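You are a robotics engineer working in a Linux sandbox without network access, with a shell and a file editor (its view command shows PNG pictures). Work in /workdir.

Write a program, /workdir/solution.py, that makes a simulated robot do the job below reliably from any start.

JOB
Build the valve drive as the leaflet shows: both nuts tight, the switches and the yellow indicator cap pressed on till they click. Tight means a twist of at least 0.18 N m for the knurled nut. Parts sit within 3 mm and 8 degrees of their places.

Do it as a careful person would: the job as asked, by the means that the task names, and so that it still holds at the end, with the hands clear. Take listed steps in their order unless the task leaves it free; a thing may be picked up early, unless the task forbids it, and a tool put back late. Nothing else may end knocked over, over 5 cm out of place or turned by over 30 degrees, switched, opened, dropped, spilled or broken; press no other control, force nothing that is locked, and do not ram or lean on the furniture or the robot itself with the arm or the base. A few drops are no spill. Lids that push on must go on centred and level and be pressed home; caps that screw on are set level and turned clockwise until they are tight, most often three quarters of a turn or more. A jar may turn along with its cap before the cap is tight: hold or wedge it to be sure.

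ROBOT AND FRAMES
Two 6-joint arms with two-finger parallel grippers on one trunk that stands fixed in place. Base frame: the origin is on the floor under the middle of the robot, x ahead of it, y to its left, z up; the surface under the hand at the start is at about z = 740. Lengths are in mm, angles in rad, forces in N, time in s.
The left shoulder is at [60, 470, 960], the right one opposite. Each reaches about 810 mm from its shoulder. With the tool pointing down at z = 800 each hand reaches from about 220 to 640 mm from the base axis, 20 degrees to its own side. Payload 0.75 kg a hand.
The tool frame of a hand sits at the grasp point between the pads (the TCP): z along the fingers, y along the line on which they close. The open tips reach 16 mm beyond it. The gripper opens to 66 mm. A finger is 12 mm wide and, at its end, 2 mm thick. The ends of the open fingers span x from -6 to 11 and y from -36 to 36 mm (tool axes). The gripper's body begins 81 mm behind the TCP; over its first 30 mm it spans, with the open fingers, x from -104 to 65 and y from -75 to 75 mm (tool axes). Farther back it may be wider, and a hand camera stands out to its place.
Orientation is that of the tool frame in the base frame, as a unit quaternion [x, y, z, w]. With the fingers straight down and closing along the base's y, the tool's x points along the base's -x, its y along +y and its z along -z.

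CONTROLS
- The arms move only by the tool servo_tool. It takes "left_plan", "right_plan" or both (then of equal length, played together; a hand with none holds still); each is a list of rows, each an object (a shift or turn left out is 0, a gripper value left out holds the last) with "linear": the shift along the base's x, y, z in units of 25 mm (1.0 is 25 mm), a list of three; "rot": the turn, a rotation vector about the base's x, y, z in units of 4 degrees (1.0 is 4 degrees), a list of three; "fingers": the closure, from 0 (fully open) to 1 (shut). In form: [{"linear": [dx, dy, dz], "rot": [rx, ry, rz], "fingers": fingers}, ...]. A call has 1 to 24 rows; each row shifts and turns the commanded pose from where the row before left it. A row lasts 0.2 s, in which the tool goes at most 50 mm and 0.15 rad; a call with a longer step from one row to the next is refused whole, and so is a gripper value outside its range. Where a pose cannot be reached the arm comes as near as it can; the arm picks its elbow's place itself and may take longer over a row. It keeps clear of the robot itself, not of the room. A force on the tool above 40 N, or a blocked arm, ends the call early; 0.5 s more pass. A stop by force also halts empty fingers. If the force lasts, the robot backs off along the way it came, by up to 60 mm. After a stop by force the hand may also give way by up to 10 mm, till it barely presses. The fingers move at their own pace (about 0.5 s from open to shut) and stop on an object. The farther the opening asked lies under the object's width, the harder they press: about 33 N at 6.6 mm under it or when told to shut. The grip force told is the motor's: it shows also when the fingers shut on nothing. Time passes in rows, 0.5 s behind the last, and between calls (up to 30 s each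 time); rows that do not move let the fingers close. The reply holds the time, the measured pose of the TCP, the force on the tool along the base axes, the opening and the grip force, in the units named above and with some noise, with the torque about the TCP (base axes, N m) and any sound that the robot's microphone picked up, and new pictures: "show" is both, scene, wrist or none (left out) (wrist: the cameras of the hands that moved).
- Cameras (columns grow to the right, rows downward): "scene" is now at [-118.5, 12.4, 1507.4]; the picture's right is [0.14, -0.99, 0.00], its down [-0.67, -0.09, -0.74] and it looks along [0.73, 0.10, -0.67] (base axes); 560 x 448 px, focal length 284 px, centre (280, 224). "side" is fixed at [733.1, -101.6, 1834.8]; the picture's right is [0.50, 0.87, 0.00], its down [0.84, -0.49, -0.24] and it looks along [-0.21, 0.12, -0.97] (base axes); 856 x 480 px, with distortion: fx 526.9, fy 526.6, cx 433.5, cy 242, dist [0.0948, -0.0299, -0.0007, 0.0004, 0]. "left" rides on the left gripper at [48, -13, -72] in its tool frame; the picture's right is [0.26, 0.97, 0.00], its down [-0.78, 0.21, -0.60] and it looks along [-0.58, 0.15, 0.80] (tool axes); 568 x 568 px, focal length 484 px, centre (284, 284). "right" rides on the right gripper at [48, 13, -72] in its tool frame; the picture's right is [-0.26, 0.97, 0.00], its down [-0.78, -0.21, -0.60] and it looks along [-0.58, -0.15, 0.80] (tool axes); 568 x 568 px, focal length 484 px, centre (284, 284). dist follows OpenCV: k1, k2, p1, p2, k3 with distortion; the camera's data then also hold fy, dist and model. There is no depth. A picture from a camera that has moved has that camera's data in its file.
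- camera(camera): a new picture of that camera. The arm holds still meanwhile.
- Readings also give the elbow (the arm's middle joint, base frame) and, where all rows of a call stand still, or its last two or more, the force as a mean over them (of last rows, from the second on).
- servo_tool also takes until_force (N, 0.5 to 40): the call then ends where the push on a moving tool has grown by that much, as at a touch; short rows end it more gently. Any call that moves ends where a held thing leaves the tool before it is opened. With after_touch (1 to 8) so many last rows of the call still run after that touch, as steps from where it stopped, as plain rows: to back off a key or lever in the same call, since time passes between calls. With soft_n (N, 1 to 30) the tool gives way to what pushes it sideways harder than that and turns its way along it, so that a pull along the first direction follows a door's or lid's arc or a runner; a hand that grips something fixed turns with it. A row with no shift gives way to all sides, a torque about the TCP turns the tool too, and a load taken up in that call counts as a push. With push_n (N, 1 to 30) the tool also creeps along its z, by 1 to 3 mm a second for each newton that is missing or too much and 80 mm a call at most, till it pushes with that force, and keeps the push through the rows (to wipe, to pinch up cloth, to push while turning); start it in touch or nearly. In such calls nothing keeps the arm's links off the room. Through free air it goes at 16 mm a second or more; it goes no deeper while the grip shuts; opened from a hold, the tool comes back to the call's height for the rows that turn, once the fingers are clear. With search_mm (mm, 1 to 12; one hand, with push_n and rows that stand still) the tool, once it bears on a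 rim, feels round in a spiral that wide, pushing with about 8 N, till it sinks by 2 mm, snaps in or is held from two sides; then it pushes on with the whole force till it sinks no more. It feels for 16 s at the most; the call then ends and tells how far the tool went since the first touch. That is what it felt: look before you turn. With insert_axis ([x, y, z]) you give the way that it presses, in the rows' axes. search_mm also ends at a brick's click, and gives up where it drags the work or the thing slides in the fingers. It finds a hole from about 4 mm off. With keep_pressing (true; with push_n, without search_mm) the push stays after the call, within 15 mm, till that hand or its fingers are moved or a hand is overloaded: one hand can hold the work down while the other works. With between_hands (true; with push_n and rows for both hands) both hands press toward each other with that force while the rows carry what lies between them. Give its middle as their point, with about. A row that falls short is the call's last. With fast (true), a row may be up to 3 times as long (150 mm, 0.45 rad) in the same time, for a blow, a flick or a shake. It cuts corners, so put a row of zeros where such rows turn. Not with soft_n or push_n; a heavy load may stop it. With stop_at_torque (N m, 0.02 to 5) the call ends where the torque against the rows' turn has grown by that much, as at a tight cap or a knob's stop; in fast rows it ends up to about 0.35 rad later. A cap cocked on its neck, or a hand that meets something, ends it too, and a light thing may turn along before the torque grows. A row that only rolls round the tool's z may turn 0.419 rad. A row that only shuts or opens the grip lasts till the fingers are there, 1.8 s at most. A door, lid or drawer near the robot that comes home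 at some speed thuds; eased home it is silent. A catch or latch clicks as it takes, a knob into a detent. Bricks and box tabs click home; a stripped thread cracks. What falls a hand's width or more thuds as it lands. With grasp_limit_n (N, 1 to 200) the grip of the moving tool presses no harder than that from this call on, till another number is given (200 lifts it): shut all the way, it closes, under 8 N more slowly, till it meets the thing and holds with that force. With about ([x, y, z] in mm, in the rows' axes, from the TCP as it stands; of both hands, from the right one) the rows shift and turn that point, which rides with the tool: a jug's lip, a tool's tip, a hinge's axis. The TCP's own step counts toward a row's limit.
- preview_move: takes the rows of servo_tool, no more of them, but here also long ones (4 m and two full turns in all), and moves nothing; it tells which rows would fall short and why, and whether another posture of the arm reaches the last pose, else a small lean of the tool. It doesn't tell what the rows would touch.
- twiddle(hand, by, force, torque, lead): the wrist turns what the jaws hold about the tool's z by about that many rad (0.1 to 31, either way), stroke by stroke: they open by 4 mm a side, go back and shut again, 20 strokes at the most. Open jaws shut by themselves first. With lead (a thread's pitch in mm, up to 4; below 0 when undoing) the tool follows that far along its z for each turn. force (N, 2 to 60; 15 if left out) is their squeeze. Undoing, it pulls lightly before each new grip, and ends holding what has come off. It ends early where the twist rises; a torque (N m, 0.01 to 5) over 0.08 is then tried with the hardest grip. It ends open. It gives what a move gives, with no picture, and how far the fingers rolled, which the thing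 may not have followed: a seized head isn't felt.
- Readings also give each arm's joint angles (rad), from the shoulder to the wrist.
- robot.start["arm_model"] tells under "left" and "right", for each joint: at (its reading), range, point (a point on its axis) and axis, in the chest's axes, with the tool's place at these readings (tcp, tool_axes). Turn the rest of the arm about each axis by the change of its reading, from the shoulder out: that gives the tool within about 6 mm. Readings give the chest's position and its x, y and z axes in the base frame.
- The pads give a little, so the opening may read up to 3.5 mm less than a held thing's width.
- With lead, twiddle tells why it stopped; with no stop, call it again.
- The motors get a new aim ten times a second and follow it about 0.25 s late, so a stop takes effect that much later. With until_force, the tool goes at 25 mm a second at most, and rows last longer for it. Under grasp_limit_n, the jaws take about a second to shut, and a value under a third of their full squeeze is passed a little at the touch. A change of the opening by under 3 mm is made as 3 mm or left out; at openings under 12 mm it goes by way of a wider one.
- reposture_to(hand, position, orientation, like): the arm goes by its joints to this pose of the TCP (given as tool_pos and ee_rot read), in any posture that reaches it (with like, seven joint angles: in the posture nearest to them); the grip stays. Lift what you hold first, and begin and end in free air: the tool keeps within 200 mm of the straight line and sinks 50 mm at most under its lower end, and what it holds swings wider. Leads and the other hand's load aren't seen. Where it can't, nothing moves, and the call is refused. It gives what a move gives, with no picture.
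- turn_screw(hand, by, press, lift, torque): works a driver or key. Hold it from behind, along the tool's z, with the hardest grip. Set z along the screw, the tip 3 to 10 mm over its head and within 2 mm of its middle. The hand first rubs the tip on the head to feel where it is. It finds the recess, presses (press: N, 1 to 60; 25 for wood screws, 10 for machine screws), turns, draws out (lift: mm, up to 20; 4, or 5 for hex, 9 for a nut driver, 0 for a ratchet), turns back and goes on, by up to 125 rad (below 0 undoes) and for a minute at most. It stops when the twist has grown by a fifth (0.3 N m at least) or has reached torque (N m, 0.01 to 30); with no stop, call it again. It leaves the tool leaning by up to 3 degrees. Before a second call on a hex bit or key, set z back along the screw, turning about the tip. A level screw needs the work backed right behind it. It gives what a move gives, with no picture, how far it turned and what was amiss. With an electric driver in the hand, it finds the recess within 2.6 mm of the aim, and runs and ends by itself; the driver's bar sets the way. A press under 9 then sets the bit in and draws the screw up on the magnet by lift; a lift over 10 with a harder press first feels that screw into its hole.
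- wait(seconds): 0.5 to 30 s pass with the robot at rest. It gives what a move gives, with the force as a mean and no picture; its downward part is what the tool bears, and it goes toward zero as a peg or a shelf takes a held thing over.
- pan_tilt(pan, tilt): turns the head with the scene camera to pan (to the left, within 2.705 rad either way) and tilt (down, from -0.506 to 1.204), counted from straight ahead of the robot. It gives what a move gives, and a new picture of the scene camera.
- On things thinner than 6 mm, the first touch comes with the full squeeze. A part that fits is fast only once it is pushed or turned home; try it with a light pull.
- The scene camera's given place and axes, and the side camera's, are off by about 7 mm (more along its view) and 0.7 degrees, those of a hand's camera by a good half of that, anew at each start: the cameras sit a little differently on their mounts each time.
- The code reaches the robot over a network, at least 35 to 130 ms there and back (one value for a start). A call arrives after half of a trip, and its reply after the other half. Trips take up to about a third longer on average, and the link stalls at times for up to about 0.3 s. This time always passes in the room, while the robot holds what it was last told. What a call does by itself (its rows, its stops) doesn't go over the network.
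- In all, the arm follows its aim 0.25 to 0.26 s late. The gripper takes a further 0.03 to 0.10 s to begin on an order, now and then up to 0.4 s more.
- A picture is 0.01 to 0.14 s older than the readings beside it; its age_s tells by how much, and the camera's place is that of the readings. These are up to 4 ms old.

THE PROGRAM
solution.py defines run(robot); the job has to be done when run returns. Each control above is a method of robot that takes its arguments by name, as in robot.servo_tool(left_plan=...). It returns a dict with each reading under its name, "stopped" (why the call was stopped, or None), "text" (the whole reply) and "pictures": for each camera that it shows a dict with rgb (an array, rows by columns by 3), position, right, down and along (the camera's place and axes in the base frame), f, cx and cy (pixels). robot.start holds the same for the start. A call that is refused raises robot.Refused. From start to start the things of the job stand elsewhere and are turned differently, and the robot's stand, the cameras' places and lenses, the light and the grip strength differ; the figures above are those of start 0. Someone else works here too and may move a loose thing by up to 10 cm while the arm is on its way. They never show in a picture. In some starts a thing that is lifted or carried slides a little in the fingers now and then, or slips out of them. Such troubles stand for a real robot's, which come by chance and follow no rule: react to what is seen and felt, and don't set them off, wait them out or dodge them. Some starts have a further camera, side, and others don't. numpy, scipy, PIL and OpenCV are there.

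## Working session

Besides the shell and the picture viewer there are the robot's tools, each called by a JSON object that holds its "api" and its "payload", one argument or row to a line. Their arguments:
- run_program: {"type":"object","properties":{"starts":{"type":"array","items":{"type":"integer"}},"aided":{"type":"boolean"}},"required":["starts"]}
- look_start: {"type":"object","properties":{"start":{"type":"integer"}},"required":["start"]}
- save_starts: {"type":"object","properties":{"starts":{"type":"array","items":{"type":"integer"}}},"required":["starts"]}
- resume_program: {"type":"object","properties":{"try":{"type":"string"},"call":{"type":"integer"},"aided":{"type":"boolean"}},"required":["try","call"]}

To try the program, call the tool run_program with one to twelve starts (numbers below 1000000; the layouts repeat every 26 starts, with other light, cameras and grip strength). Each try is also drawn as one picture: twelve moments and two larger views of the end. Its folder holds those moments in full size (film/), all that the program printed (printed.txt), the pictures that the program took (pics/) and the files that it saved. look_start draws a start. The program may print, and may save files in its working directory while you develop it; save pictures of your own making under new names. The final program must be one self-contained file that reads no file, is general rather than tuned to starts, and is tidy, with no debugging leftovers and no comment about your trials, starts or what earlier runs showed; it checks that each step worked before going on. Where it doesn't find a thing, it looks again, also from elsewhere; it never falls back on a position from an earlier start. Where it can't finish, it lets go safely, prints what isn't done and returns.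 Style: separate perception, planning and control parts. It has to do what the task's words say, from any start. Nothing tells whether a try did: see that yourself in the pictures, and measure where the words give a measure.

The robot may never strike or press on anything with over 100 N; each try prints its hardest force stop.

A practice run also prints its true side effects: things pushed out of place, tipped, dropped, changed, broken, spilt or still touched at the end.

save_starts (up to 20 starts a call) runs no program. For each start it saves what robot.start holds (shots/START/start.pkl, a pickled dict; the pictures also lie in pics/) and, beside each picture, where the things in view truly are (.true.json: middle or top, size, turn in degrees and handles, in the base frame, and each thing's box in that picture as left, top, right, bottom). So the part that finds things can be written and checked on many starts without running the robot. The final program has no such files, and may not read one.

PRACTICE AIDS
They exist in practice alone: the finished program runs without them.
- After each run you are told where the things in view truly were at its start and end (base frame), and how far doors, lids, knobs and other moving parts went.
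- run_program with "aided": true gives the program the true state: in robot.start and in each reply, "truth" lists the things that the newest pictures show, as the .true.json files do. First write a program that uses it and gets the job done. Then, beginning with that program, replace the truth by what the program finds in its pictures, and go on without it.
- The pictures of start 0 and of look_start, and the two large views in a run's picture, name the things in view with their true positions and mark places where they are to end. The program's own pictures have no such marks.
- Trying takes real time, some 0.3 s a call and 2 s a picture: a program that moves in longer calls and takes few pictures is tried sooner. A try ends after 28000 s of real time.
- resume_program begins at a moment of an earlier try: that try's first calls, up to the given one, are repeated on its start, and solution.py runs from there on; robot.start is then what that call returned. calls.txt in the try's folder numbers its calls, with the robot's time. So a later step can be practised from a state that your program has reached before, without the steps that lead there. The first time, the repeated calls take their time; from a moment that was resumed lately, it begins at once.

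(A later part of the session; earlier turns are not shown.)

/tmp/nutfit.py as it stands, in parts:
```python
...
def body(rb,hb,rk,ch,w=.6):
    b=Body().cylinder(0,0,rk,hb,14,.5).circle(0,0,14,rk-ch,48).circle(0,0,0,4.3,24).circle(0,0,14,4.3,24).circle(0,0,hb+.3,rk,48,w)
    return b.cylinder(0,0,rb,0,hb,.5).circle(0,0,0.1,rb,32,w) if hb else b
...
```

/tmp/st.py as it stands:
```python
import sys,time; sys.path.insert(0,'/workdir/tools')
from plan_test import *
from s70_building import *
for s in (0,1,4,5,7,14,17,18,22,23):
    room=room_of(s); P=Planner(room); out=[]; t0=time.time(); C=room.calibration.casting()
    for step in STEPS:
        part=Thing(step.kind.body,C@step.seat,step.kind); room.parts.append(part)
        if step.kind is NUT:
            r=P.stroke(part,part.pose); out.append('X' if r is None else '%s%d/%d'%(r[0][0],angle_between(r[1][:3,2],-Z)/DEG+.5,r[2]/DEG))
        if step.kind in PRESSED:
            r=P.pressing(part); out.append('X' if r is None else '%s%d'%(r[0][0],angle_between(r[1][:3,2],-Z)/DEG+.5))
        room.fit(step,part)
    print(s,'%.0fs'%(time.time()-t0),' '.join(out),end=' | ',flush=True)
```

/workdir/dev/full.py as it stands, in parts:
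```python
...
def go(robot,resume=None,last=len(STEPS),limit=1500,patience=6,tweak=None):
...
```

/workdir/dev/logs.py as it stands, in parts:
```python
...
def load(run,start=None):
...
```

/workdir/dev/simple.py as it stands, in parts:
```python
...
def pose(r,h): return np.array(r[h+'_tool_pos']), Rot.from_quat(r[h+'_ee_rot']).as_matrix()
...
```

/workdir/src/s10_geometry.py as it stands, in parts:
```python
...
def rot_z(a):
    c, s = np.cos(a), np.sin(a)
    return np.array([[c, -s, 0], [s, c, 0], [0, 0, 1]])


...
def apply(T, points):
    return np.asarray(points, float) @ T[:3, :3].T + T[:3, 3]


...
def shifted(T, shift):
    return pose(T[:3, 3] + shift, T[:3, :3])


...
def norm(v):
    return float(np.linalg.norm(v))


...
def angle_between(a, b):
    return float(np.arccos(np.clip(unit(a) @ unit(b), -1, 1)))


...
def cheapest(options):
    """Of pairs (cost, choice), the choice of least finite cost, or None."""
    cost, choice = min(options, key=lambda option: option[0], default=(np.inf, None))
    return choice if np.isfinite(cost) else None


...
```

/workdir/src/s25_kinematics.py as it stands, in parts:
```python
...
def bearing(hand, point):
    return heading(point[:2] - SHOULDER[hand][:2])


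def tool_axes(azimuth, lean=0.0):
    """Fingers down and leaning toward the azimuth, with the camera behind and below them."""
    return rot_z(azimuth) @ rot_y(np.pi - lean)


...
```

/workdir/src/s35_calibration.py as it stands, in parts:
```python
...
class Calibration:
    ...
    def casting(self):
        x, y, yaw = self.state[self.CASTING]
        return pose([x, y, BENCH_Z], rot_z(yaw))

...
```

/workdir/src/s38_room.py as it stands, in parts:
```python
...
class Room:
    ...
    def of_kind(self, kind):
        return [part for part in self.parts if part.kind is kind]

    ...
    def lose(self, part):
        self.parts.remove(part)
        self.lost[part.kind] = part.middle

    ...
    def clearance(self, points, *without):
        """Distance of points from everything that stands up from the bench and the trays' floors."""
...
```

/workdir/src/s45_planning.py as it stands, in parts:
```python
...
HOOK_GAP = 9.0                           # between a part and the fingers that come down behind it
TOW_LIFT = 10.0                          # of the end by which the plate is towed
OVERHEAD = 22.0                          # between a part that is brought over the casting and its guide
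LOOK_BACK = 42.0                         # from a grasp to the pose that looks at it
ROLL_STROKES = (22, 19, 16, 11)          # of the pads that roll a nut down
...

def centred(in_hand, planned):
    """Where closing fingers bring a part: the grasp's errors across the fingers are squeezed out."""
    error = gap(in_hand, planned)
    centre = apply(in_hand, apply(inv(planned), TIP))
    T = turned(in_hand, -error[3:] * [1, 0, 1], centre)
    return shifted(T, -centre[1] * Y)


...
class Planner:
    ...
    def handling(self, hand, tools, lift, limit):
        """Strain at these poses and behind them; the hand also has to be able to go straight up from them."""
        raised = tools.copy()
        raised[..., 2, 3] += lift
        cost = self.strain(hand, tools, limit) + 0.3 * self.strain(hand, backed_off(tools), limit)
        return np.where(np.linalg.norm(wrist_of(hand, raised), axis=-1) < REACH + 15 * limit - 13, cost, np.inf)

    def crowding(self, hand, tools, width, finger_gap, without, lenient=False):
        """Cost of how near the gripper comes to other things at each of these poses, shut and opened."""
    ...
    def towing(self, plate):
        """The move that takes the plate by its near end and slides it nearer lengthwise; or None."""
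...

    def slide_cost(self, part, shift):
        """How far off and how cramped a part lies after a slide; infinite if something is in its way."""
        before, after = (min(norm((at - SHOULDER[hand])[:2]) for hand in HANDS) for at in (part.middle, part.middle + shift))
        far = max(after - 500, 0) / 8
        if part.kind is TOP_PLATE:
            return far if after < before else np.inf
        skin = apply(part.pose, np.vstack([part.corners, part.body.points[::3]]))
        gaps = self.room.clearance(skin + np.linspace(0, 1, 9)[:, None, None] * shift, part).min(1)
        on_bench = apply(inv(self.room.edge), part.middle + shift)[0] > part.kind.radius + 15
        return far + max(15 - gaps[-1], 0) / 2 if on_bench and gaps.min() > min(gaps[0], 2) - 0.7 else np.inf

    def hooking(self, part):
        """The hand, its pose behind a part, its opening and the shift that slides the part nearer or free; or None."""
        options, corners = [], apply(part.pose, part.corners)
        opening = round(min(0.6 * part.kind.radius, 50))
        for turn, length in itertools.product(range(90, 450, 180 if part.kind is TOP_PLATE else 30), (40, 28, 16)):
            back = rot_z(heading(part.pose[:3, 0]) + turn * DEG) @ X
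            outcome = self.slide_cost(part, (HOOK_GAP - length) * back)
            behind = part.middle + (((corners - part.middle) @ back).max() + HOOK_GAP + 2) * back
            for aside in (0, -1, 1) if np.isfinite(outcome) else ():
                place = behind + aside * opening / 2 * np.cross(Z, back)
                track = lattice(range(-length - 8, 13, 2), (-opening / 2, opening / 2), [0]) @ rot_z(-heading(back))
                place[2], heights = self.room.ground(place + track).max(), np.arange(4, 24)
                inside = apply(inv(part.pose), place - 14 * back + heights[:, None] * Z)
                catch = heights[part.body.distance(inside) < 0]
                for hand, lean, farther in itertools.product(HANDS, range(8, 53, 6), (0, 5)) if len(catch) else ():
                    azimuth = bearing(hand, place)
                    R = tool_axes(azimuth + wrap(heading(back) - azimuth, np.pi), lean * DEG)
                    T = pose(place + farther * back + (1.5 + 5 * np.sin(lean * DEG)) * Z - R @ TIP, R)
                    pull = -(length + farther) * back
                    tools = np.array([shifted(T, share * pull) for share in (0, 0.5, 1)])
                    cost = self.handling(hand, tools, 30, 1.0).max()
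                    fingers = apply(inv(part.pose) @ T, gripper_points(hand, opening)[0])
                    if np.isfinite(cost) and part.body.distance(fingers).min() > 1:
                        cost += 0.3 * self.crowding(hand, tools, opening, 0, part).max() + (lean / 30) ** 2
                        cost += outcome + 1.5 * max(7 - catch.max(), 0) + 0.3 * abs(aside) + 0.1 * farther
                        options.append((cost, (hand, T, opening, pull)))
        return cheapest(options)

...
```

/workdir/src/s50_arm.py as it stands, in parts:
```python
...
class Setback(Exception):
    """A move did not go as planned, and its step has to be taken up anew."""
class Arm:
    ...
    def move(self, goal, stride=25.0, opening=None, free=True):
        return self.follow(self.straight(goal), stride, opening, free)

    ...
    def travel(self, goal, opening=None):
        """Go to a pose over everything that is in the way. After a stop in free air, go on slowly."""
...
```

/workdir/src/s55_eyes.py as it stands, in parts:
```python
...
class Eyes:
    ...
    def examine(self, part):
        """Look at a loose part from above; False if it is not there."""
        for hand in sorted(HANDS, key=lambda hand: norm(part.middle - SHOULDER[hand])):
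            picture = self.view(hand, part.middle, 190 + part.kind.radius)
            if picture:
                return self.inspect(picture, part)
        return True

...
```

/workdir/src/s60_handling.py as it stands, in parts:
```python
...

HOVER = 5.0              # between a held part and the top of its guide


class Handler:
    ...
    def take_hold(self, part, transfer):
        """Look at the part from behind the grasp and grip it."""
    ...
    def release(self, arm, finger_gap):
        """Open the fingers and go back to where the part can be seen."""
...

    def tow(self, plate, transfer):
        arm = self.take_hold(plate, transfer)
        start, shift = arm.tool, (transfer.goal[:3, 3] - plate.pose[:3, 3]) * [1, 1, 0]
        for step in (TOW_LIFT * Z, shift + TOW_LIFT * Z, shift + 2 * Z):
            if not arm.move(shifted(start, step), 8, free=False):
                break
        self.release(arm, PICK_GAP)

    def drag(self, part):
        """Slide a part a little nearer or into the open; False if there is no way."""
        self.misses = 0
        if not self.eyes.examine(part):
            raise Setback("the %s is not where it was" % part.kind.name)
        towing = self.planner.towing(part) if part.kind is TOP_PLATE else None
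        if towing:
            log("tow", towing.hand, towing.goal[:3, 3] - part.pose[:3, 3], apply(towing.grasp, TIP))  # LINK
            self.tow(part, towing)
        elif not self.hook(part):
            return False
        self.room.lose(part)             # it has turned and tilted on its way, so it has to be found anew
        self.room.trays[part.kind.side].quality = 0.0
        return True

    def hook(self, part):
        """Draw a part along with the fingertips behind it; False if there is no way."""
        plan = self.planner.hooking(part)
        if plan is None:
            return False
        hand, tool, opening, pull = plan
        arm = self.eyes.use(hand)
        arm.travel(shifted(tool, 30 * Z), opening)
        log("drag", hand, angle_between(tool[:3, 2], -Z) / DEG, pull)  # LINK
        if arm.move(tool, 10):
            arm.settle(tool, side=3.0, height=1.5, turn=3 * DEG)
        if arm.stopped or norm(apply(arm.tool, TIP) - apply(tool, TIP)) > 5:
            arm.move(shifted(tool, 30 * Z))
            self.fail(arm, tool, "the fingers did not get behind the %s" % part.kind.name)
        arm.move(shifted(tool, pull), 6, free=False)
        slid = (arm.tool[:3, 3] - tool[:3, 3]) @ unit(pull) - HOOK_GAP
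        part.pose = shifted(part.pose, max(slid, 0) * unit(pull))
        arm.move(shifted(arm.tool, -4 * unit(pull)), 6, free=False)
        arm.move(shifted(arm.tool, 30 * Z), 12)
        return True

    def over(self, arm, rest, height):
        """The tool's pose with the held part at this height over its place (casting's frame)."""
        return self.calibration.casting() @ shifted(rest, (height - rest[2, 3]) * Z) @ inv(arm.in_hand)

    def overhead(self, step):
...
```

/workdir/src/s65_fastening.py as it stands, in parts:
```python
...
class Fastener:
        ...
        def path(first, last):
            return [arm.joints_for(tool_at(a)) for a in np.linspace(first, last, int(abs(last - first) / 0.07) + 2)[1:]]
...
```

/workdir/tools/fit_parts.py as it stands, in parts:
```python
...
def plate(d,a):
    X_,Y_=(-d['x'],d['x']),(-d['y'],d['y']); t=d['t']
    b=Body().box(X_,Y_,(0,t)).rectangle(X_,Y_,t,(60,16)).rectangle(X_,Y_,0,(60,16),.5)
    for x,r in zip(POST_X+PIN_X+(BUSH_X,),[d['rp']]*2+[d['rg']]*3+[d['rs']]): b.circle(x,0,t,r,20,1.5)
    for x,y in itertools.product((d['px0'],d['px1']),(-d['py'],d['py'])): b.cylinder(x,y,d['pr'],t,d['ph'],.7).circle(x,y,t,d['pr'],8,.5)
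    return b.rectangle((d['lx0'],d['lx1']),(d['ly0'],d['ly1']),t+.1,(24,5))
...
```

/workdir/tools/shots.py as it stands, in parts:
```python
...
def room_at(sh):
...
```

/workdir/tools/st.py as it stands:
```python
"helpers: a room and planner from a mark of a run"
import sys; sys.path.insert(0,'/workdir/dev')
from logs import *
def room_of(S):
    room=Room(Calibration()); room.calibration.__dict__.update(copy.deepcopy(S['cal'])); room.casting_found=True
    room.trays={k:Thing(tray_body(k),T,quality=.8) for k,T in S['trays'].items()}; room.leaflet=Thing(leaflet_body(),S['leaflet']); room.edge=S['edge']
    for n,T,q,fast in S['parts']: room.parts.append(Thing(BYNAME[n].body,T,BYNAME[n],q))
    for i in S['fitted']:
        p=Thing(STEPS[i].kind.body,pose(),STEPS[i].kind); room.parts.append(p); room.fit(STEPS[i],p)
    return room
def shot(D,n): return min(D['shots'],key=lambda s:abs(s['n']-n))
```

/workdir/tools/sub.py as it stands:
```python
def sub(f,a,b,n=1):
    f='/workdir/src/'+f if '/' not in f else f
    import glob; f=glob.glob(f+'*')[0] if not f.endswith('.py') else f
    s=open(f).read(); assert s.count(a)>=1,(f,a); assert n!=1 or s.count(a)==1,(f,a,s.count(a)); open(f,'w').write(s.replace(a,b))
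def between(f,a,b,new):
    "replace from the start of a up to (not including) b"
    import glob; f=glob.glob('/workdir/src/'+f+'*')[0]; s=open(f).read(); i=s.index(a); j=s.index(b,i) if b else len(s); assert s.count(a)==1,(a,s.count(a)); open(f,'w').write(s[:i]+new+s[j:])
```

View /tmp/m.png

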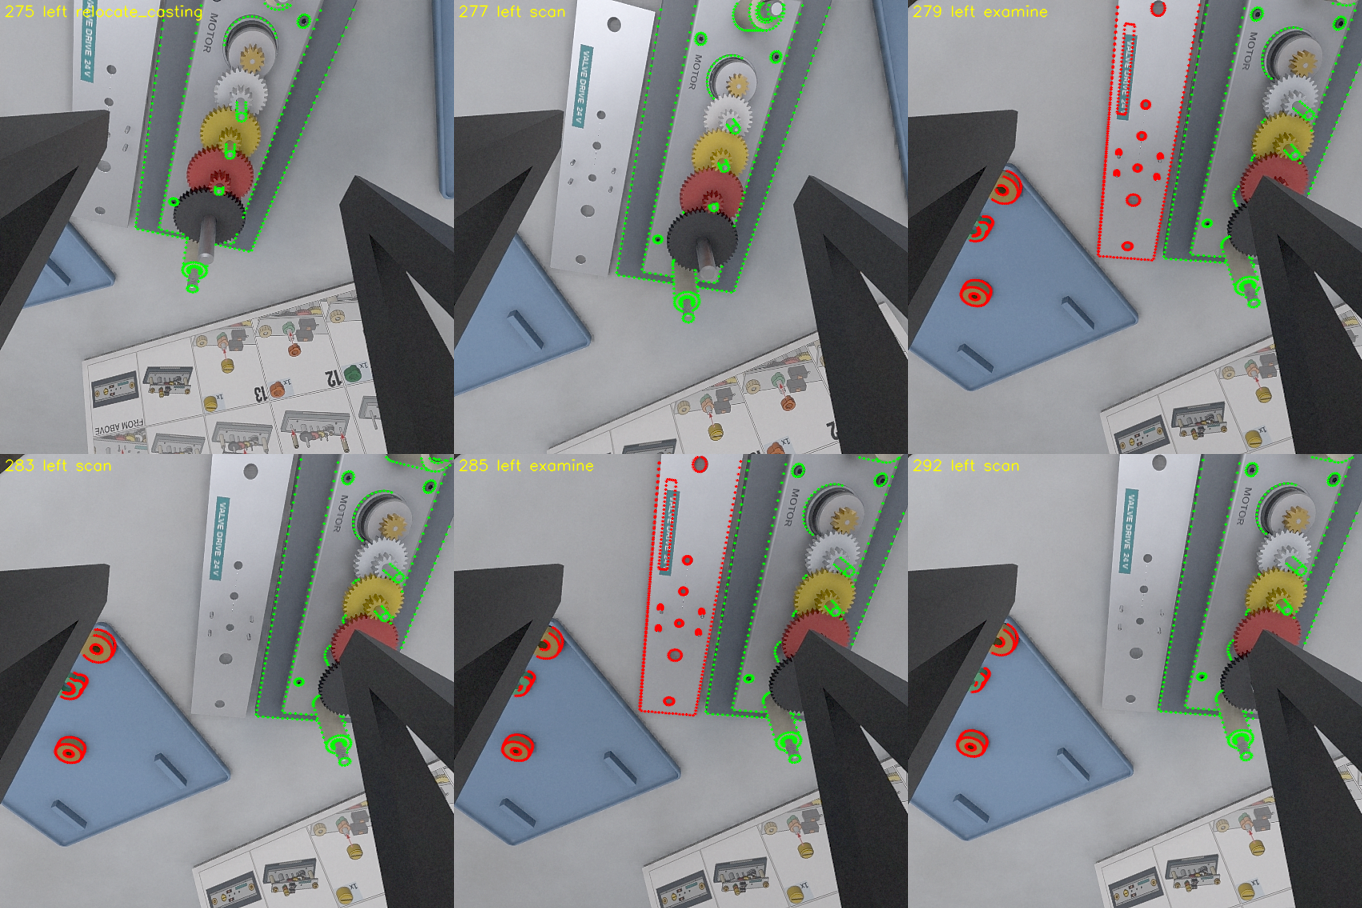

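```bash
cd /workdir; cat src/s65_fastening.py; grep -n "^FLIP" -B1 -A1 src/*.py; cat dev/exp_plate.py | head -50
```

```text
from s60_handling import *  # LINK

# =====================================================================================
# Control: screwing the nuts tight and pressing parts home
# =====================================================================================

TIGHT = 0.2              # N m beyond the wrist's friction, where the job asks for 0.18
SEATED = 0.7             # a nut that is seen this little over its seat may be down on it
NEARLY_DOWN = 2.2        # and one that is seen this high may be down too, if it goes no lower
ROLL_FORCE = 2.5         # of a pad on the side of a nut
LAST_STROKE = 45 * DEG   # enough to tighten a nut that has been rolled down


class Fastener:
    def __init__(self, eyes):
        self.eyes, self.planner = eyes, eyes.planner
        self.room, self.calibration = eyes.room, eyes.calibration

    def push_home(self, arm, point, forces):
        """Press a point of the tool straight down, harder and harder, till a click is heard."""
        at = arm.tool
        for force in forces:
            if arm.clicked:
                break
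            arm.push(-force * Z, point, at, 6 if force < 36 else 30)
            log("push", force, gap(arm.tool, at) * [1, 1, 1, 57, 57, 57], arm.force, arm.clicked, (arm.stopped or "")[:60])  # LINK
        arm.push(-1 * Z, point, stride=15)
        self.calibration.loosen(1.0)
        return arm.clicked

    def press_held(self, arm):
        arm.held.fast = self.push_home(arm, arm.in_hand[:3, 3], (14, 21, 27, 32))

    def press(self, step, part):
        """Press a part home with the fingertips on its top."""
        plan = self.planner.pressing(part)
        if plan is None:
            raise Setback("the %s cannot be reached from above" % part.kind.name)
        hand, touch, point = plan
        arm, place = self.eyes.use(hand), self.room.on_casting(part.pose)
        arm.travel(*self.planner.lookout(hand, part.pose @ touch, 40))
        self.eyes.seen_on_casting(self.eyes.snap(arm), part, place)
        tool = part.pose @ touch
        arm.move(shifted(tool, 8 * Z), 12, PRESSED[part.kind][1])
        arm.settle(shifted(tool, 6 * Z), point, side=1.0, height=2.5)
        arm.clicked = False
        arm.move(shifted(tool, -2 * Z), 4, free=False)
        part.fast = self.push_home(arm, point, (18, 26, 32, 44, 58))
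        arm.move(backed_off(tool), 14, free=False)
        arm.grip(FULL_OPENING)
        if not part.fast:
            self.planner.shunned.append((hand, tool))
            raise Setback("the %s did not click" % part.kind.name)

    def nut_place(self, step, height, angle=0.0):
        """The pose of a nut that stood this high over its seat, after a clockwise turn."""
        sunk = max(height - THREAD_PITCH * angle / (2 * np.pi), 0)
        return self.calibration.casting() @ step.seat @ pose(sunk * Z, rot_z(-angle))

    def gauge(self, arm, step, nut, height):
        """How high a nut stands over its seat, and whether it is seen where it was expected."""
        seen = self.eyes.seen_on_casting(self.eyes.snap(arm), nut, shifted(step.seat, height * Z))
        place = self.room.on_casting(nut.pose)
        if seen and step.holds(place):
            height = float(np.clip(place[2, 3], step.seat[2, 3], step.rest[2, 3]) - step.seat[2, 3])
            nut.threaded |= place[2, 3] < step.rest[2, 3] - 2
        nut.pose = self.nut_place(step, height)
        return height, seen and step.holds(place) and norm(place[:2, 3] - step.seat[:2, 3]) < 1.8

    def look_at(self, arm, step, nut, height, grasp, opening):
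        """Gauge a nut from behind a grasp. If it is not where it was expected, the casting may have been pushed."""
        for looked_again in (False, True):
            self.eyes.use(arm.hand)
            arm.travel(*self.planner.lookout(arm.hand, self.nut_place(step, height) @ grasp, opening))
            height, as_expected = self.gauge(arm, step, nut, height)
            if as_expected or looked_again:
                break
            if nut.threaded:
                self.eyes.relocate_casting(arm.hand)
            elif not self.eyes.check_on_casting(nut, step):
                raise Setback("the nut is not on its post")
        return height

    def tighten(self, step, nut):
        """Screw a nut down till it is tight. Where the wrist has little room, it is rolled most of the way."""
        height = max(self.room.on_casting(nut.pose)[2, 3] - step.seat[2, 3], 0)
        stroke = self.planner.stroke(nut, self.nut_place(step, 0))
        if stroke is None:
            raise Setback("the nut cannot be turned")
        rolling = self.planner.rolling(nut, self.nut_place(step, 0)) if stroke[2] < np.pi else None
        log("stroke", stroke[0], stroke[2] / DEG, angle_between(stroke[1][:3, 2], -Z) / DEG, rolling and angle_between(rolling[1][:3, 2], -Z) / DEG)  # LINK
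        if rolling and height > SEATED:
            height = self.roll_down(step, nut, height, *rolling)
        if rolling and height < 2 * SEATED:
            stroke = self.planner.stroke(nut, self.nut_place(step, 0), LAST_STROKE) or stroke
        self.screw(step, nut, height, *stroke)

    def surround(self, arm, tool, opening):
        """From the lookout, take the opened fingers round a nut."""
        arm.move(backed_off(tool, 25), opening=opening)
        if arm.move(tool, 12):
            arm.settle(tool, side=1.3, height=1.5, turn=2 * DEG)
        if arm.stopped or apply(arm.tool, TIP)[2] > apply(tool, TIP)[2] + 5:
            arm.move(backed_off(tool), 14, free=False)
            self.planner.shunned.append((arm.hand, tool))
            raise Setback("the fingers did not get round the nut")

    def roll(self, arm, start, way, force):
        """One pad draws the nut along on the way out, the other on the way back; False if they have slid off it."""
        across = np.cross(Z, unit(way))
        cycle = [(share, -1) for share in (0, 0, 0.25, 0.5, 0.75, 1)] + [(share, 1) for share in (1, 1, 0.75, 0.5, 0.25, 0)]
        tools = [shifted(start, share * way + side * ((ROLL_OPENING - 25.2) / 2 + 0.07 * share * norm(way)) * across)
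                 for share, side in cycle]
        done = arm.rub(tools, [side * force * across for _, side in cycle])
        off = apply(arm.tool, TIP) - apply(tools[-1], TIP)
        return done and abs(off @ across) < 5 and off[2] < 7

    def roll_down(self, step, nut, height, hand, first, way):
        """Spin a nut down between open fingers, till it is seen to go no lower."""
        def start():
            return self.nut_place(step, 0.6 * height) @ first
        arm, force, before = self.eyes.use(hand), ROLL_FORCE, np.inf
        for _ in range(16):
            height = self.look_at(arm, step, nut, height, first, ROLL_OPENING + 10)
            log("roll", height, force, norm(way))  # LINK
            gain = THREAD_PITCH * norm(way) / 90
            stalled = before - height < 1.5 * gain
            if max(before, height) < SEATED or (stalled and height < NEARLY_DOWN):
                break
            force, before = min(force + stalled, 4.5) if height > NEARLY_DOWN else ROLL_FORCE, height
            self.surround(arm, start(), ROLL_OPENING + 10)
            arm.grip(ROLL_OPENING)
            for cycle in range(int(np.clip(height / gain + 3, 4, 10))):
                if not self.roll(arm, start(), self.nut_place(step, 0)[:3, :3] @ way, force):
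                    log("slid off", cycle, arm.stopped or "")  # LINK
                    way, force = way * max(0.88, ROLL_STROKES[-1] / norm(way)), ROLL_FORCE
                    before = before if cycle > 1 or height < SEATED else np.inf
                    break
                height = max(height - gain, 0)
            arm.move(arm.tool, 8, ROLL_OPENING + 10, free=False)
            arm.move(backed_off(arm.tool), 14, free=False)
            arm.synced = False
            self.calibration.loosen(1.0)
        return height

    def screw(self, step, nut, height, hand, grasp, span, opening):
        """Turn a nut clockwise stroke by stroke, till it is down and stops the wrist time after time."""
        def tool_at(angle):
            return self.nut_place(step, height, angle) @ grasp

        def path(first, last):
            return [arm.joints_for(tool_at(a)) for a in np.linspace(first, last, int(abs(last - first) / 0.07) + 2)[1:]]
        arm = self.eyes.use(hand)
        upright = angle_between(grasp[:3, 2], -Z) < 14 * DEG
        stops, total, overturned, around = 0, 0.0, 0.0, False
        enough = 2 if span > 25 * DEG else 4
        while not nut.fast:
            if stops > enough + 3 or total > 9 * 2 * np.pi:
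                self.planner.shunned.append((hand, tool_at(0)))
                raise Setback("the nut does not come down tight")
            if around:
                height = self.gauge(arm, step, nut, height)[0]
                arm.settle(tool_at(0), side=1.3, height=1.5, turn=2 * DEG)
            else:
                height = self.look_at(arm, step, nut, height, grasp, opening)
                self.surround(arm, tool_at(0), opening)
            arm.grip(0)
            if abs(arm.opening - NUT_WIDTH) > 3.5:
                arm.grip(opening)
                raise Setback("the fingers did not close on the nut")
            angle = span
            if not arm.follow(path(0, span), 25, free=False, stop_at_torque=TIGHT):
                short = heading(arm.tool[:3, 1]) - heading(tool_at(span)[:3, 1])
                angle = span - np.clip((short + 0.2) % (2 * np.pi) - 0.2, 0, span)
            resisted = "torque" in (arm.stopped or "")
            log("turned", angle / DEG, height, arm.torque @ arm.tool[:3, 2] / arm.tool[2, 2], arm.force, gap(arm.tool, tool_at(angle)) * [1, 1, 1, 57, 57, 57], (arm.stopped or "")[:70])  # LINK
            if resisted:
                # The hand swings back at a stop, so it ends with a plain turn forward.
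                last = min(angle + 15 * DEG, span + 4 * DEG * upright)
                arm.follow(path(angle, last), 25, free=False, rest=1)
                log("snug", arm.torque @ arm.tool[:3, 2] / arm.tool[2, 2], arm.opening)  # LINK
                angle = last
            arm.grip(opening)
            self.calibration.loosen(0.5 if upright else 1.0)
            stops, total = (stops + 1) * resisted, total + max(angle, 0.5)
            overturned += max(angle, 0.6) * (height < SEATED)
            height = max(height - THREAD_PITCH * angle / (2 * np.pi), 0)
            # Fingers too weak to stop the wrist slip on the seated nut, and then it is as tight as they can make it.
            nut.fast = (stops >= enough and height < SEATED * (2 + stops - enough)) or overturned > 3.3 * np.pi
            around = upright and not nut.fast
            if around:
                arm.sync()
                arm.follow(path(angle, 0), swing=0.35 if span > np.pi else ROW_TURN)
            else:
                arm.move(backed_off(arm.tool), 14)
        nut.pose, nut.threaded = self.nut_place(step, 0), True
src/s20_models.py-77-PLATE_HOLES = (POST_X[0], *PIN_X, BUSH_X, POST_X[1])
src/s20_models.py:78:FLIP = pose(PLATE * Z, rot_x(np.pi))     # the plate in the same place, the other way up
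src/s20_models.py-79-
"practice: let the plate go on its way to the casting, and see the recovery"
import sys; sys.path.insert(0,'/workdir/dev')
from full import *
def dropper(times):
    def tweak(robot,B,log):
        H=B.handler; orig=H.bring_over; left=[times]; rng=np.random.default_rng(int(abs(robot.start['left_tool_pos'][0])*1000))
        def bring_over(arm,step):
            if step.kind is TOP_PLATE and left[0]:
                goal=H.placement(arm,[H.calibration.casting()@step.rest],RELEASE_GAP)
                if goal is not None:
                    left[0]-=1; T=H.over(arm,H.room.on_casting(goal),H.overhead(step)+rng.uniform(0,25))
                    a,b=arm.joints,arm.joints_for(T); way=norm(T[:3,3]-arm.tool[:3,3]); short=rng.choice([0,0,25,50,80])
                    q=b+(a-b)*min(short/way,.8); S=H.calibration.tool(arm.hand,q); S[2,3]=T[2,3]
                    arm.travel(S); part=arm.held; at=H.room.on_casting(part.pose)
                    arm.held=None; H.room.lose(part); log('let go',short,at[:3,3],heading(at[:3,0])/DEG)
                    arm.move(shifted(T,6*Z),rng.choice([6,14]),58); arm.grip(0)
                    raise Setback('the top plate was let go')
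            return orig(arm,step)
        H.bring_over=bring_over
    return tweak
def run(robot): go(robot,last=8,limit=800,patience=8,tweak=dropper(2))
```

```bash
cd /workdir; python3 - <<'E'
import sys; sys.path.insert(0,'/workdir/tools')
from sub import *
between('s45','    def slide_cost(self, part, shift):','    def hooking(self, part):','''    def slide_cost(self, part, shift, *ignored):
        """How far off and how cramped a part lies after a slide; infinite if something is in its way."""
        skin = apply(part.pose, np.vstack([part.corners, part.body.points[::3]]))
        gaps = self.room.clearance(skin + np.linspace(0, 1, 9)[:, None, None] * shift, part, *ignored).min(1)
        on_bench = apply(inv(self.room.edge), part.middle + shift)[0] > min(part.kind.radius, 40) + 15
        if not on_bench or gaps.min() < min(gaps[0], 2) - 0.7:
            return np.inf
        return max(from_shoulders(part.middle + shift) - 500, 0) / 8 + max(15 - gaps[-1], 0) / 2

    def sliding(self, plate):
        """The hand, its pose with the tips on the plate's face, and the shift that draws the plate free; or None."""
        shift = min((SLIDE * rot_z(turn * DEG) @ X for turn in range(0, 360, 15)),
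                    key=lambda shift: self.slide_cost(plate, shift) + 0.02 * abs(shift @ plate.pose[:3, 0]))
        options, face = [], plate.middle + (PLATE - plate.kind.height / 2) * plate.pose[:3, 2] + PLATE * plate.face_down * Z
        if not self.slide_cost(plate, shift) < self.slide_cost(plate, 0 * X) - 4:
            return None
        for hand, turn, lean in itertools.product(HANDS, range(-90, 91, 30), range(0, 49, 8)):
            R = tool_axes(bearing(hand, face) + turn * DEG, lean * DEG)
            T = pose(face + 5 * np.sin(lean * DEG) * Z - R @ TIP, R)
            tools = np.array([T, shifted(T, shift)])
            cost = self.handling(hand, tools, 30, 1.0).max()
            if np.isfinite(cost):
                options.append((cost + self.crowding(hand, tools, 0, 0, plate).max() + (lean / 25) ** 2, (hand, T, shift)))
        return cheapest(options)

''')
sub('s45',"plate.middle + (PLATE - plate.kind.height / 2) * plate.pose[:3, 2] + PLATE * plate.face_down * Z","apply(plate.pose, PLATE / 2 * Z) + PLATE / 2 * Z")
sub('s45','''        options, corners = [], apply(part.pose, part.corners)
        opening = round(min(0.6 * part.kind.radius, 50))
''','''        options, corners = [], apply(part.pose, part.corners)
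        opening = round(min(0.6 * part.kind.radius, 50))
        passed_over = [*self.room.parts, *self.room.trays.values()] if part.kind is TOP_PLATE else []
''')
sub('s45','''            outcome = self.slide_cost(part, (HOOK_GAP - length) * back)
''','''            outcome = self.slide_cost(part, (HOOK_GAP - length) * back, *passed_over)
            if part.kind is TOP_PLATE and from_shoulders(part.middle - back) > from_shoulders(part.middle):
                continue
''')
sub('s45','''TOW_LIFT = 10.0                          # of the end by which the plate is towed
''','''TOW_LIFT = 10.0                          # of the end by which the plate is towed
SLIDE = 26.0                             # by which the plate is drawn off what it lies against
''')
sub('s45','''def centred(in_hand, planned):''','''def from_shoulders(point):
    """How far a point is from the nearer shoulder, seen from above."""
    return min(norm((point - SHOULDER[hand])[:2]) for hand in HANDS)


def centred(in_hand, planned):''')
between('s60','    def tow(self, plate, transfer):','    def hook(self, part):','''    def drag(self, part):
        """Slide a part a little nearer or into the open; False if there is no way."""
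        self.misses = 0
        if not self.eyes.examine(part):
            raise Setback("the %s is not where it was" % part.kind.name)
        if not any(way(part) for way in ((self.slide, self.tow, self.hook) if part.kind is TOP_PLATE else (self.hook,))):
            return False
        self.room.lose(part)             # it has turned and tilted on its way, so it has to be found anew
        self.room.trays[part.kind.side].quality = 0.0
        return True

    def slide(self, plate):
        """Draw the plate free with the fingertips pressing on its face; False if there is no way."""
        plan = self.planner.sliding(plate)
        if plan is None:
            return False
        hand, tool, shift = plan
        arm = self.eyes.use(hand)
        arm.travel(shifted(tool, 25 * Z), 0)
        arm.move(tool, 6, free=False)
        log("slide", hand, angle_between(tool[:3, 2], -Z) / DEG, shift, gap(arm.tool, tool)[:3])  # LINK
        arm.rub([shifted(tool, share * shift) for share in np.r_[0, np.linspace(0, 1, 7), 1]], [-SLIDE_FORCE * Z] * 9)
        log("slid", gap(arm.tool, tool)[:3], arm.force)  # LINK
        plate.pose = shifted(plate.pose, shift)
        arm.move(shifted(arm.tool, 30 * Z), 12, free=False)
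        return True

    def tow(self, plate):
        """Draw the plate nearer by one of its ends; False if there is no way."""
        transfer = self.planner.towing(plate)
        if transfer is None:
            return False
        log("tow", transfer.hand, transfer.goal[:3, 3] - plate.pose[:3, 3], apply(transfer.grasp, TIP))  # LINK
        arm = self.take_hold(plate, transfer)
        start, shift = arm.tool, (transfer.goal[:3, 3] - plate.pose[:3, 3]) * [1, 1, 0]
        for step in (TOW_LIFT * Z, shift + TOW_LIFT * Z, shift + 2 * Z):
            if not arm.move(shifted(start, step), 8, free=False):
                break
        self.release(arm, PICK_GAP)
        return True

''')
sub('s60','''HOVER = 5.0              # between a held part and the top of its guide
''','''HOVER = 5.0              # between a held part and the top of its guide
SLIDE_FORCE = 9.0        # of the fingertips on a plate that they draw along
''')
E
cat > /tmp/p.py <<'E'
import sys; sys.path.insert(0,'/workdir/tools')
from st import *
from shots import room_at
for start,n in((131,213),(142,279),(142,285),(155,177),(155,186)):
    D=load(31,start); sh=shot(D,n); room=room_at(sh); room.edge=D['marks'][min(D['marks'])]['edge']; P=Planner(room); pl=room.of_kind(TOP_PLATE)[0]
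    s=P.sliding(pl); t=P.towing(pl); h=P.hooking(pl)
    print(start,n,sh['stack'][2:4],pl.middle,'slide',s and (s[0],s[2],angle_between(s[1][:3,2],-Z)/DEG),'tow',t and t.goal[:3,3]-pl.pose[:3,3],'hook',h and (h[0],h[3]))
    if s:
        pl.pose=shifted(pl.pose,s[2]); print('   then',P.transfer(pl,room.calibration.casting()@STEPS[7].rest) is not None)
E
python3 /tmp/p.py
```

```text
131 213 ['examine', 'drag'] [492.9 -31.1 746.2] slide ('right', array([-18.4, -18.4,   0. ]), 15.999999999999993) tow None hook None
   then True
142 279 ['examine', 'drag'] [454.8  60.9 745.7] slide ('left', array([-25.1,   6.7,   0. ]), 0.0) tow None hook None
   then True
142 285 ['examine', 'drag'] [454.7  60.9 745.5] slide ('left', array([-25.1,   6.7,   0. ]), 0.0) tow None hook None
   then True
155 177 ['examine', 'drag'] [ 632.2 -166.6  756.5] slide None tow None hook ('right', array([-34.2, -20.7,  -0. ]))
155 186 ['examine', 'drag'] [ 637.4 -163.7  756.9] slide None tow None hook ('right', array([-28.5, -34.9,  -0. ]))
```

```bash
cd /workdir; cat > solution.py <<'E'
import sys; sys.path.insert(0,'/workdir/dev')
from full import *
def run(robot):
    t=robot.start['time_s']
    if t<250: go(robot,resume=('031_start146',124),last=5,limit=t+300)
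    elif t<340: go(robot,resume=('031_start131',207),last=8,limit=t+250)
    else: go(robot,resume=('031_start142',273),last=8,limit=t+250)
E
sed -n 207p runs/031_start131/calls.txt; sed -n 273p runs/031_start142/calls.txt
```

```text
207 304.3 s servo_tool
273 372.8 s servo_tool
```

{"api": "resume_program", "payload": {
  "try": "031_start131",
  "call": 207,
  "aided": true
}}

```text
start 131: the program ran to its end; ended at 363 s after 33 calls; force stops 0; side effects: none; picture: runs/032_start131/film.png
truly, at the start (base frame, mm): valve drive casting middle [474.0, 53.0, 788.0], turned 180.0 degrees; drive motor middle [398.0, 438.0, 754.0], turned -135.0 degrees; small gear middle [431.0, 228.0, 752.0], turned 175.0 degrees; medium gear middle [576.0, 314.0, 752.0], turned -19.0 degrees; large gear middle [498.0, 300.0, 752.0], turned 35.0 degrees; output wheel middle [554.0, 205.0, 779.0], turned -2.0 degrees; top plate middle [577.0, -250.0, 761.0], turned -90.0 degrees; spacer sleeve middle [523.0, 465.0, 766.0], turned -158.0 degrees; switch cam middle [555.0, -402.0, 744.0], turned -101.0 degrees; spacer sleeve middle [492.0, 409.0, 771.0], turned 42.0 degrees; switch cam middle [395.0, -145.0, 744.0], turned 6.0 degrees; knurled nut middle [445.0, -160.0, 752.0], turned -90.0 degrees; limit switch middle [633.0, -315.0, 746.0], turned -91.0 degrees; knurled nut middle [457.0, -351.0, 752.0], turned 156.0 degrees; limit switch middle [430.0, -260.0, 751.0], turned 73.0 degrees; indicator cap middle [518.0, -229.0, 752.0], turned -16.0 degrees
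truly, at the end (base frame, mm): valve drive casting middle [474.0, 53.0, 788.0], turned 180.0 degrees; drive motor middle [528.0, 53.0, 778.0], turned -74.0 degrees; small gear middle [508.0, 53.0, 793.0], turned 160.0 degrees; medium gear middle [484.0, 53.0, 800.0], turned -65.0 degrees; large gear middle [457.0, 53.0, 807.0], turned -125.0 degrees; output wheel middle [427.0, 53.0, 817.0], turned -167.0 degrees; top plate middle [474.0, 54.0, 822.0], turned 180.0 degrees; spacer sleeve middle [378.0, 53.0, 790.0], turned -134.0 degrees; switch cam middle [555.0, -402.0, 744.0], turned -101.0 degrees; spacer sleeve middle [570.0, 54.0, 790.0], turned -35.0 degrees; switch cam middle [395.0, -145.0, 744.0], turned 6.0 degrees; knurled nut middle [445.0, -160.0, 752.0], turned -90.0 degrees; limit switch middle [633.0, -315.0, 746.0], turned -91.0 degrees; knurled nut middle [457.0, -351.0, 752.0], turned 156.0 degrees; limit switch middle [430.0, -260.0, 751.0], turned 73.0 degrees; indicator cap middle [518.0, -229.0, 752.0], turned -16.0 degrees
fitted 8 setbacks 0 363s cpu 15 MB 210
```

```bash
cd /workdir; cat runs/032_start131/notes.txt | cut -c1-170 | head -12; python3 - <<'E'
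import sys; sys.path.insert(0,'/workdir/tools')
from st import *
D=load(32,131); last={}
for c in D['calls']:
    for t in c['r'].get('truth') or []:
        if any(k in t['name'] for k in('plate','casting')) and c['n']<226:
            s=(t['centre'],t['tilt'],t['yaw'])
            if s!=last.get(t['name']): print(c['n'],t['name'],*s)
            last[t['name']]=s
E
```

```text
207 304s == top plate
213 320s slide right 16.00 [-18.4 -18.4   0. ] [ 2.1 -1.4  1.1]
214 323s slid [-17.9 -18.7   1.2] [10.2 10.7  2.1]
217 327s transfer right True lean 40.05 [474.1 -46.6 745.3]
219 333s look [0.4 1.1 0.3 0.4 0.1 0.1] 0.83
223 339s closed 51.70 52 [ 0.5 -0.2  0.1 -0.3 -0.5 -0.9]
225 340s in hand 0.78 [ 0.  -0.1 -0.6 -0.5 -0.2  0. ] 51.70
227 343s in hand 0.76 [-0.2 -0.1 -0.2 -0.4 -0.2 -0.1] 51.70
227 343s casting 0 False 0.00 0.00 [0. 0. 0. 0. 0. 0.]
227 343s casting 8 False 0.00 0.00 [0. 0. 0. 0. 0. 0.]
228 345s lower 40.50 [ 0.7  0.9 36.7  0.4 -0.4 -0.1] [10.8 23.5 -4.1] 
229 345s in hand 0.76 [-0.1 -0.1 -0.5 -0.5 -0.2 -0. ] 51.70
208 valve drive casting [474.0, 53.0, 788.0] 0 180.0
208 top plate [495.0, -30.0, 746.0] 0 -179.0
213 top plate [496.0, -29.0, 746.0] 0 -179.0
214 top plate [478.0, -45.0, 746.0] 0 -179.0
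215 top plate [476.0, -47.0, 746.0] 0 -179.0
223 top plate [477.0, -47.0, 747.0] 0 -180.0
224 top plate [477.0, -50.0, 771.0] 0 179.0
```

{"api": "resume_program", "payload": {
  "try": "031_start142",
  "call": 273,
  "aided": true
}}

```text
start 142: the program ran to its end; ended at 444 s after 38 calls; force stops 0; side effects: none; picture: runs/033_start142/film.png
truly, at the start (base frame, mm): valve drive casting middle [485.0, 148.0, 788.0], turned -36.0 degrees; drive motor middle [494.0, 495.0, 759.0], turned -62.0 degrees; small gear middle [402.0, 563.0, 747.0], turned 63.0 degrees; medium gear middle [529.0, 563.0, 747.0], turned -32.0 degrees; large gear middle [526.0, 383.0, 752.0], turned -70.0 degrees; output wheel middle [429.0, 466.0, 779.0], turned 107.0 degrees; top plate middle [617.0, -129.0, 758.0], turned 75.0 degrees; spacer sleeve middle [631.0, 489.0, 766.0], turned -180.0 degrees; switch cam middle [443.0, -94.0, 749.0], turned 167.0 degrees; spacer sleeve middle [471.0, 373.0, 771.0], turned 126.0 degrees; switch cam middle [511.0, -300.0, 744.0], turned 104.0 degrees; knurled nut middle [423.0, -45.0, 753.0], turned 69.0 degrees; limit switch middle [419.0, -296.0, 746.0], turned 137.0 degrees; knurled nut middle [499.0, -145.0, 752.0], turned -2.0 degrees; limit switch middle [396.0, -116.0, 746.0], turned -104.0 degrees; indicator cap middle [451.0, -194.0, 752.0], turned -129.0 degrees
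truly, at the end (base frame, mm): valve drive casting middle [485.0, 148.0, 788.0], turned -36.0 degrees; drive motor middle [441.0, 181.0, 778.0], turned -99.0 degrees; small gear middle [457.0, 168.0, 793.0], turned 84.0 degrees; medium gear middle [477.0, 154.0, 800.0], turned 2.0 degrees; large gear middle [499.0, 139.0, 807.0], turned -111.0 degrees; output wheel middle [523.0, 121.0, 817.0], turned 60.0 degrees; top plate middle [485.0, 148.0, 822.0], turned -36.0 degrees; spacer sleeve middle [564.0, 92.0, 790.0], turned 144.0 degrees; switch cam middle [443.0, -94.0, 749.0], turned 167.0 degrees; spacer sleeve middle [407.0, 205.0, 790.0], turned 90.0 degrees; switch cam middle [511.0, -300.0, 744.0], turned 104.0 degrees; knurled nut middle [423.0, -45.0, 753.0], turned 69.0 degrees; limit switch middle [419.0, -296.0, 746.0], turned 137.0 degrees; knurled nut middle [499.0, -145.0, 752.0], turned -2.0 degrees; limit switch middle [396.0, -116.0, 746.0], turned -104.0 degrees; indicator cap middle [451.0, -194.0, 752.0], turned -129.0 degrees
fitted 8 setbacks 0 444s cpu 20 MB 214
```

{"api": "resume_program", "payload": {
  "try": "031_start146",
  "call": 124,
  "aided": true
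}}

```text
start 146: the program ran to its end; ended at 270 s after 43 calls; force stops 0; side effects: none; picture: runs/034_start146/film.png
truly, at the start (base frame, mm): valve drive casting middle [526.0, 113.0, 788.0], turned 164.0 degrees; drive motor middle [446.0, 465.0, 759.0], turned 130.0 degrees; small gear middle [544.0, 378.0, 752.0], turned -69.0 degrees; medium gear middle [491.0, 327.0, 752.0], turned -176.0 degrees; large gear middle [507.0, 473.0, 752.0], turned -74.0 degrees; output wheel middle [633.0, 368.0, 774.0], turned 172.0 degrees; top plate middle [604.0, -246.0, 760.0], turned 88.0 degrees; spacer sleeve middle [522.0, 425.0, 771.0], turned -34.0 degrees; switch cam middle [561.0, -142.0, 749.0], turned 152.0 degrees; spacer sleeve middle [565.0, 316.0, 771.0], turned 175.0 degrees; switch cam middle [509.0, -58.0, 749.0], turned 56.0 degrees; knurled nut middle [554.0, -54.0, 752.0], turned 82.0 degrees; limit switch middle [357.0, -125.0, 746.0], turned 124.0 degrees; knurled nut middle [399.0, -73.0, 749.0], turned 10.0 degrees; limit switch middle [428.0, -221.0, 751.0], turned 104.0 degrees; indicator cap middle [542.0, -234.0, 752.0], turned 138.0 degrees
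truly, at the end (base frame, mm): valve drive casting middle [526.0, 113.0, 788.0], turned 164.0 degrees; drive motor middle [579.0, 97.0, 778.0], turned 23.0 degrees; small gear middle [558.0, 103.0, 793.0], turned -110.0 degrees; medium gear middle [535.0, 110.0, 800.0], turned 148.0 degrees; large gear middle [509.0, 117.0, 807.0], turned 51.0 degrees; output wheel middle [480.0, 125.0, 817.0], turned 87.0 degrees; top plate middle [604.0, -246.0, 760.0], turned 88.0 degrees; spacer sleeve middle [522.0, 425.0, 771.0], turned -34.0 degrees; switch cam middle [561.0, -142.0, 749.0], turned 152.0 degrees; spacer sleeve middle [565.0, 316.0, 771.0], turned 175.0 degrees; switch cam middle [509.0, -58.0, 749.0], turned 56.0 degrees; knurled nut middle [554.0, -54.0, 752.0], turned 82.0 degrees; limit switch middle [357.0, -125.0, 746.0], turned 124.0 degrees; knurled nut middle [399.0, -73.0, 749.0], turned 10.0 degrees; limit switch middle [428.0, -221.0, 751.0], turned 104.0 degrees; indicator cap middle [542.0, -234.0, 752.0], turned 138.0 degrees
fitted 5 setbacks 0 270s cpu 26 MB 199
```

```bash
cd /workdir; cat runs/033_start142/notes.txt | cut -c1-150 | head -12; cat runs/034_start146/notes.txt | cut -c1-150 | head -24; cat tools/build.py | head -60; du -sh runs; df -h /workdir | tail -1
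```

```text
273 373s == top plate
279 388s slide left 0.00 [-25.1   6.7   0. ] [-2.7  1.6  0.9]
280 390s slid [-20.   12.3   1. ] [11.5 -8.9  3.5]
287 406s slide left 0.00 [-25.1   6.7   0. ] [0.6 0.4 1. ]
288 408s slid [-21.3  10.5   1. ] [10.  -9.2  2.9]
291 414s transfer left True lean 0.37 [418.2  79.7 745.4]
293 419s look [ 0.1 -0.1 -0.5  0.4 -0.5  0. ] 0.70
296 425s closed 51.30 52 [-0.1 -0.  -0.1  0.2  0.2 -0.2]
298 426s in hand 0.67 [ 0.1  0.1 -0.6 -0.2 -0.1 -0.2] 51.30
300 429s in hand 0.66 [-0.   0.1 -0.3  0.1 -0.2 -0.2] 51.30
300 429s casting 0 True 0.99 13.92 [-0.1  0.1 -0.1  0.   0.  -0. ]
301 431s lower 40.50 [-0.7  1.4 39.1  0.1  0.2  0.2] [ 0.8 -0.7  1.3] 
124 185s == output wheel
126 187s transfer left False lean 34.22 [668.3 410.1 761.1]
128 202s look [ 2.   0.5 -3.5 -1.6  1.7 -0.5] 0.82
133 208s closed 45.80 47 [ 2.  -1.1  1.6  0.1 -0.2 -0.1]
135 210s in hand 0.90 [ 0.5 -0.  -1.1  0.   0.1  0.3] 45.80
138 218s in hand 0.93 [ 0.7  0.  -1.4  0.   0.1  0.3] 45.80
140 221s down 1.50 [ 0.4 -2.7 -0.4 -0.2 -0.1 -0.4]
141 222s down 4.00 [ 0.5 -2.7 -0.4 -0.1 -0.2 -0.4]
147 235s transfer left True lean 49.73 [344.7 201.1 765.5]
149 243s look [ 0.2 -1.1 -1.4  0.7  0.1 -0.5] 0.86
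153 248s closed 8.80 10 [-0.   0.1 -0.2 -0.1  0.3 -0.6]
155 250s in hand 0.89 [-5.  -0.6  4.3  0.9  1.4  0.1] 8.80
157 255s in hand 0.83 [-0.   0.3  0.1 -0.1 -0.1 -0. ] 8.80
157 255s casting 0 True 0.80 89.48 [-1.1 -0.9 -0.5  0.   0.1 -0.2]
158 257s lower 29.50 [-0.1 -0.4 30.8 -0.   0.1 -0.1] [ 0.2 -0.3  3.3] 
159 257s in hand 0.83 [-0.1  0.3  0.1 -0.2 -0.1 -0. ] 8.80
159 257s casting 0 True 0.81 71.72 [-0.2 -0.1 -0.1  0.1  0.  -0.1]
159 257s aim 0 [-0.2 -0.6 30.4  0.   0.   0. ]
160 259s lower 16.50 [-0.6 -0.  16.5  0.  -0.   0.1] [ 0.  -0.8  2.8] 
161 260s lower 8.50 [-0.  -0.2  9.1 -0.   0.1  0.1] [1.2 0.  2.1] 
162 261s lower -2.00 [-0.4  0.1  0.1 -0.   0.1  0.1] [-1.1  0.9  6.4] 
166 266s casting 0 True 0.90 149.47 [-0.3 -0.5  1.  -0.1  0.   0. ]
166 266s seen 0.92 [ 0.1  0.2 -0.4  0.2 -0.1 -0. ]
"build.py [out]: joins src/ into one file and reports unused names"
import glob,re,sys,ast,collections
HEAD='''"""Builds the valve drive of the leaflet with two arms.

Models      the shapes of gripper, casting and parts, and the leaflet's steps
Perception  fits those shapes to the cameras' pictures, and calibrates the arms by them
Planning    chooses hands, grasps, regrasps, routes and viewpoints
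Control     moves the arms, seats and fastens the parts, and checks each step
"""
'''
out=HEAD
for f in sorted(glob.glob('/workdir/src/s*.py')):
    text=''.join(l for l in open(f) if '# LINK' not in l).strip('\n')
    out+=text+'\n\n\n'
out=re.sub(r'\n{4,}','\n\n\n',out).rstrip('\n')+'\n'
dst=sys.argv[1] if len(sys.argv)>1 else '/workdir/solution.py'
open(dst,'w').write(out); tree=ast.parse(out); compile(out,dst,'exec')
words=collections.Counter(re.findall(r'[A-Za-z_]\w*',out)); defs=set()
for n in ast.walk(tree):
    if isinstance(n,(ast.FunctionDef,ast.ClassDef)): defs.add(n.name)
    if isinstance(n,ast.Name) and isinstance(n.ctx,ast.Store): defs.add(n.id)
    if isinstance(n,ast.Attribute) and isinstance(n.ctx,ast.Store): defs.add(n.attr)
print(dst,len(out.splitlines()),'lines; unused:',[d for d in defs if words[d]<2 and d!='run'],'; long:',sum(len(l)>125 for l in out.splitlines()),'; log' if re.search(r'\blog\(',out.replace('np.log(','')) else '')
ns={}; exec(out,ns)
import builtins,symtable
def walk(t):
    for s in t.get_symbols():
        if t.get_name()!='top' and s.is_global() and s.is_referenced() and s.get_name() not in ns and not hasattr(builtins,s.get_name()): print('UNDEFINED',s.get_name(),'in',t.get_name())
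    for c in t.get_children(): walk(c)
walk(symtable.symtable(out,dst,'exec'))
851M	runs
/dev/vda        252G  2.5G   79G   4% /
```

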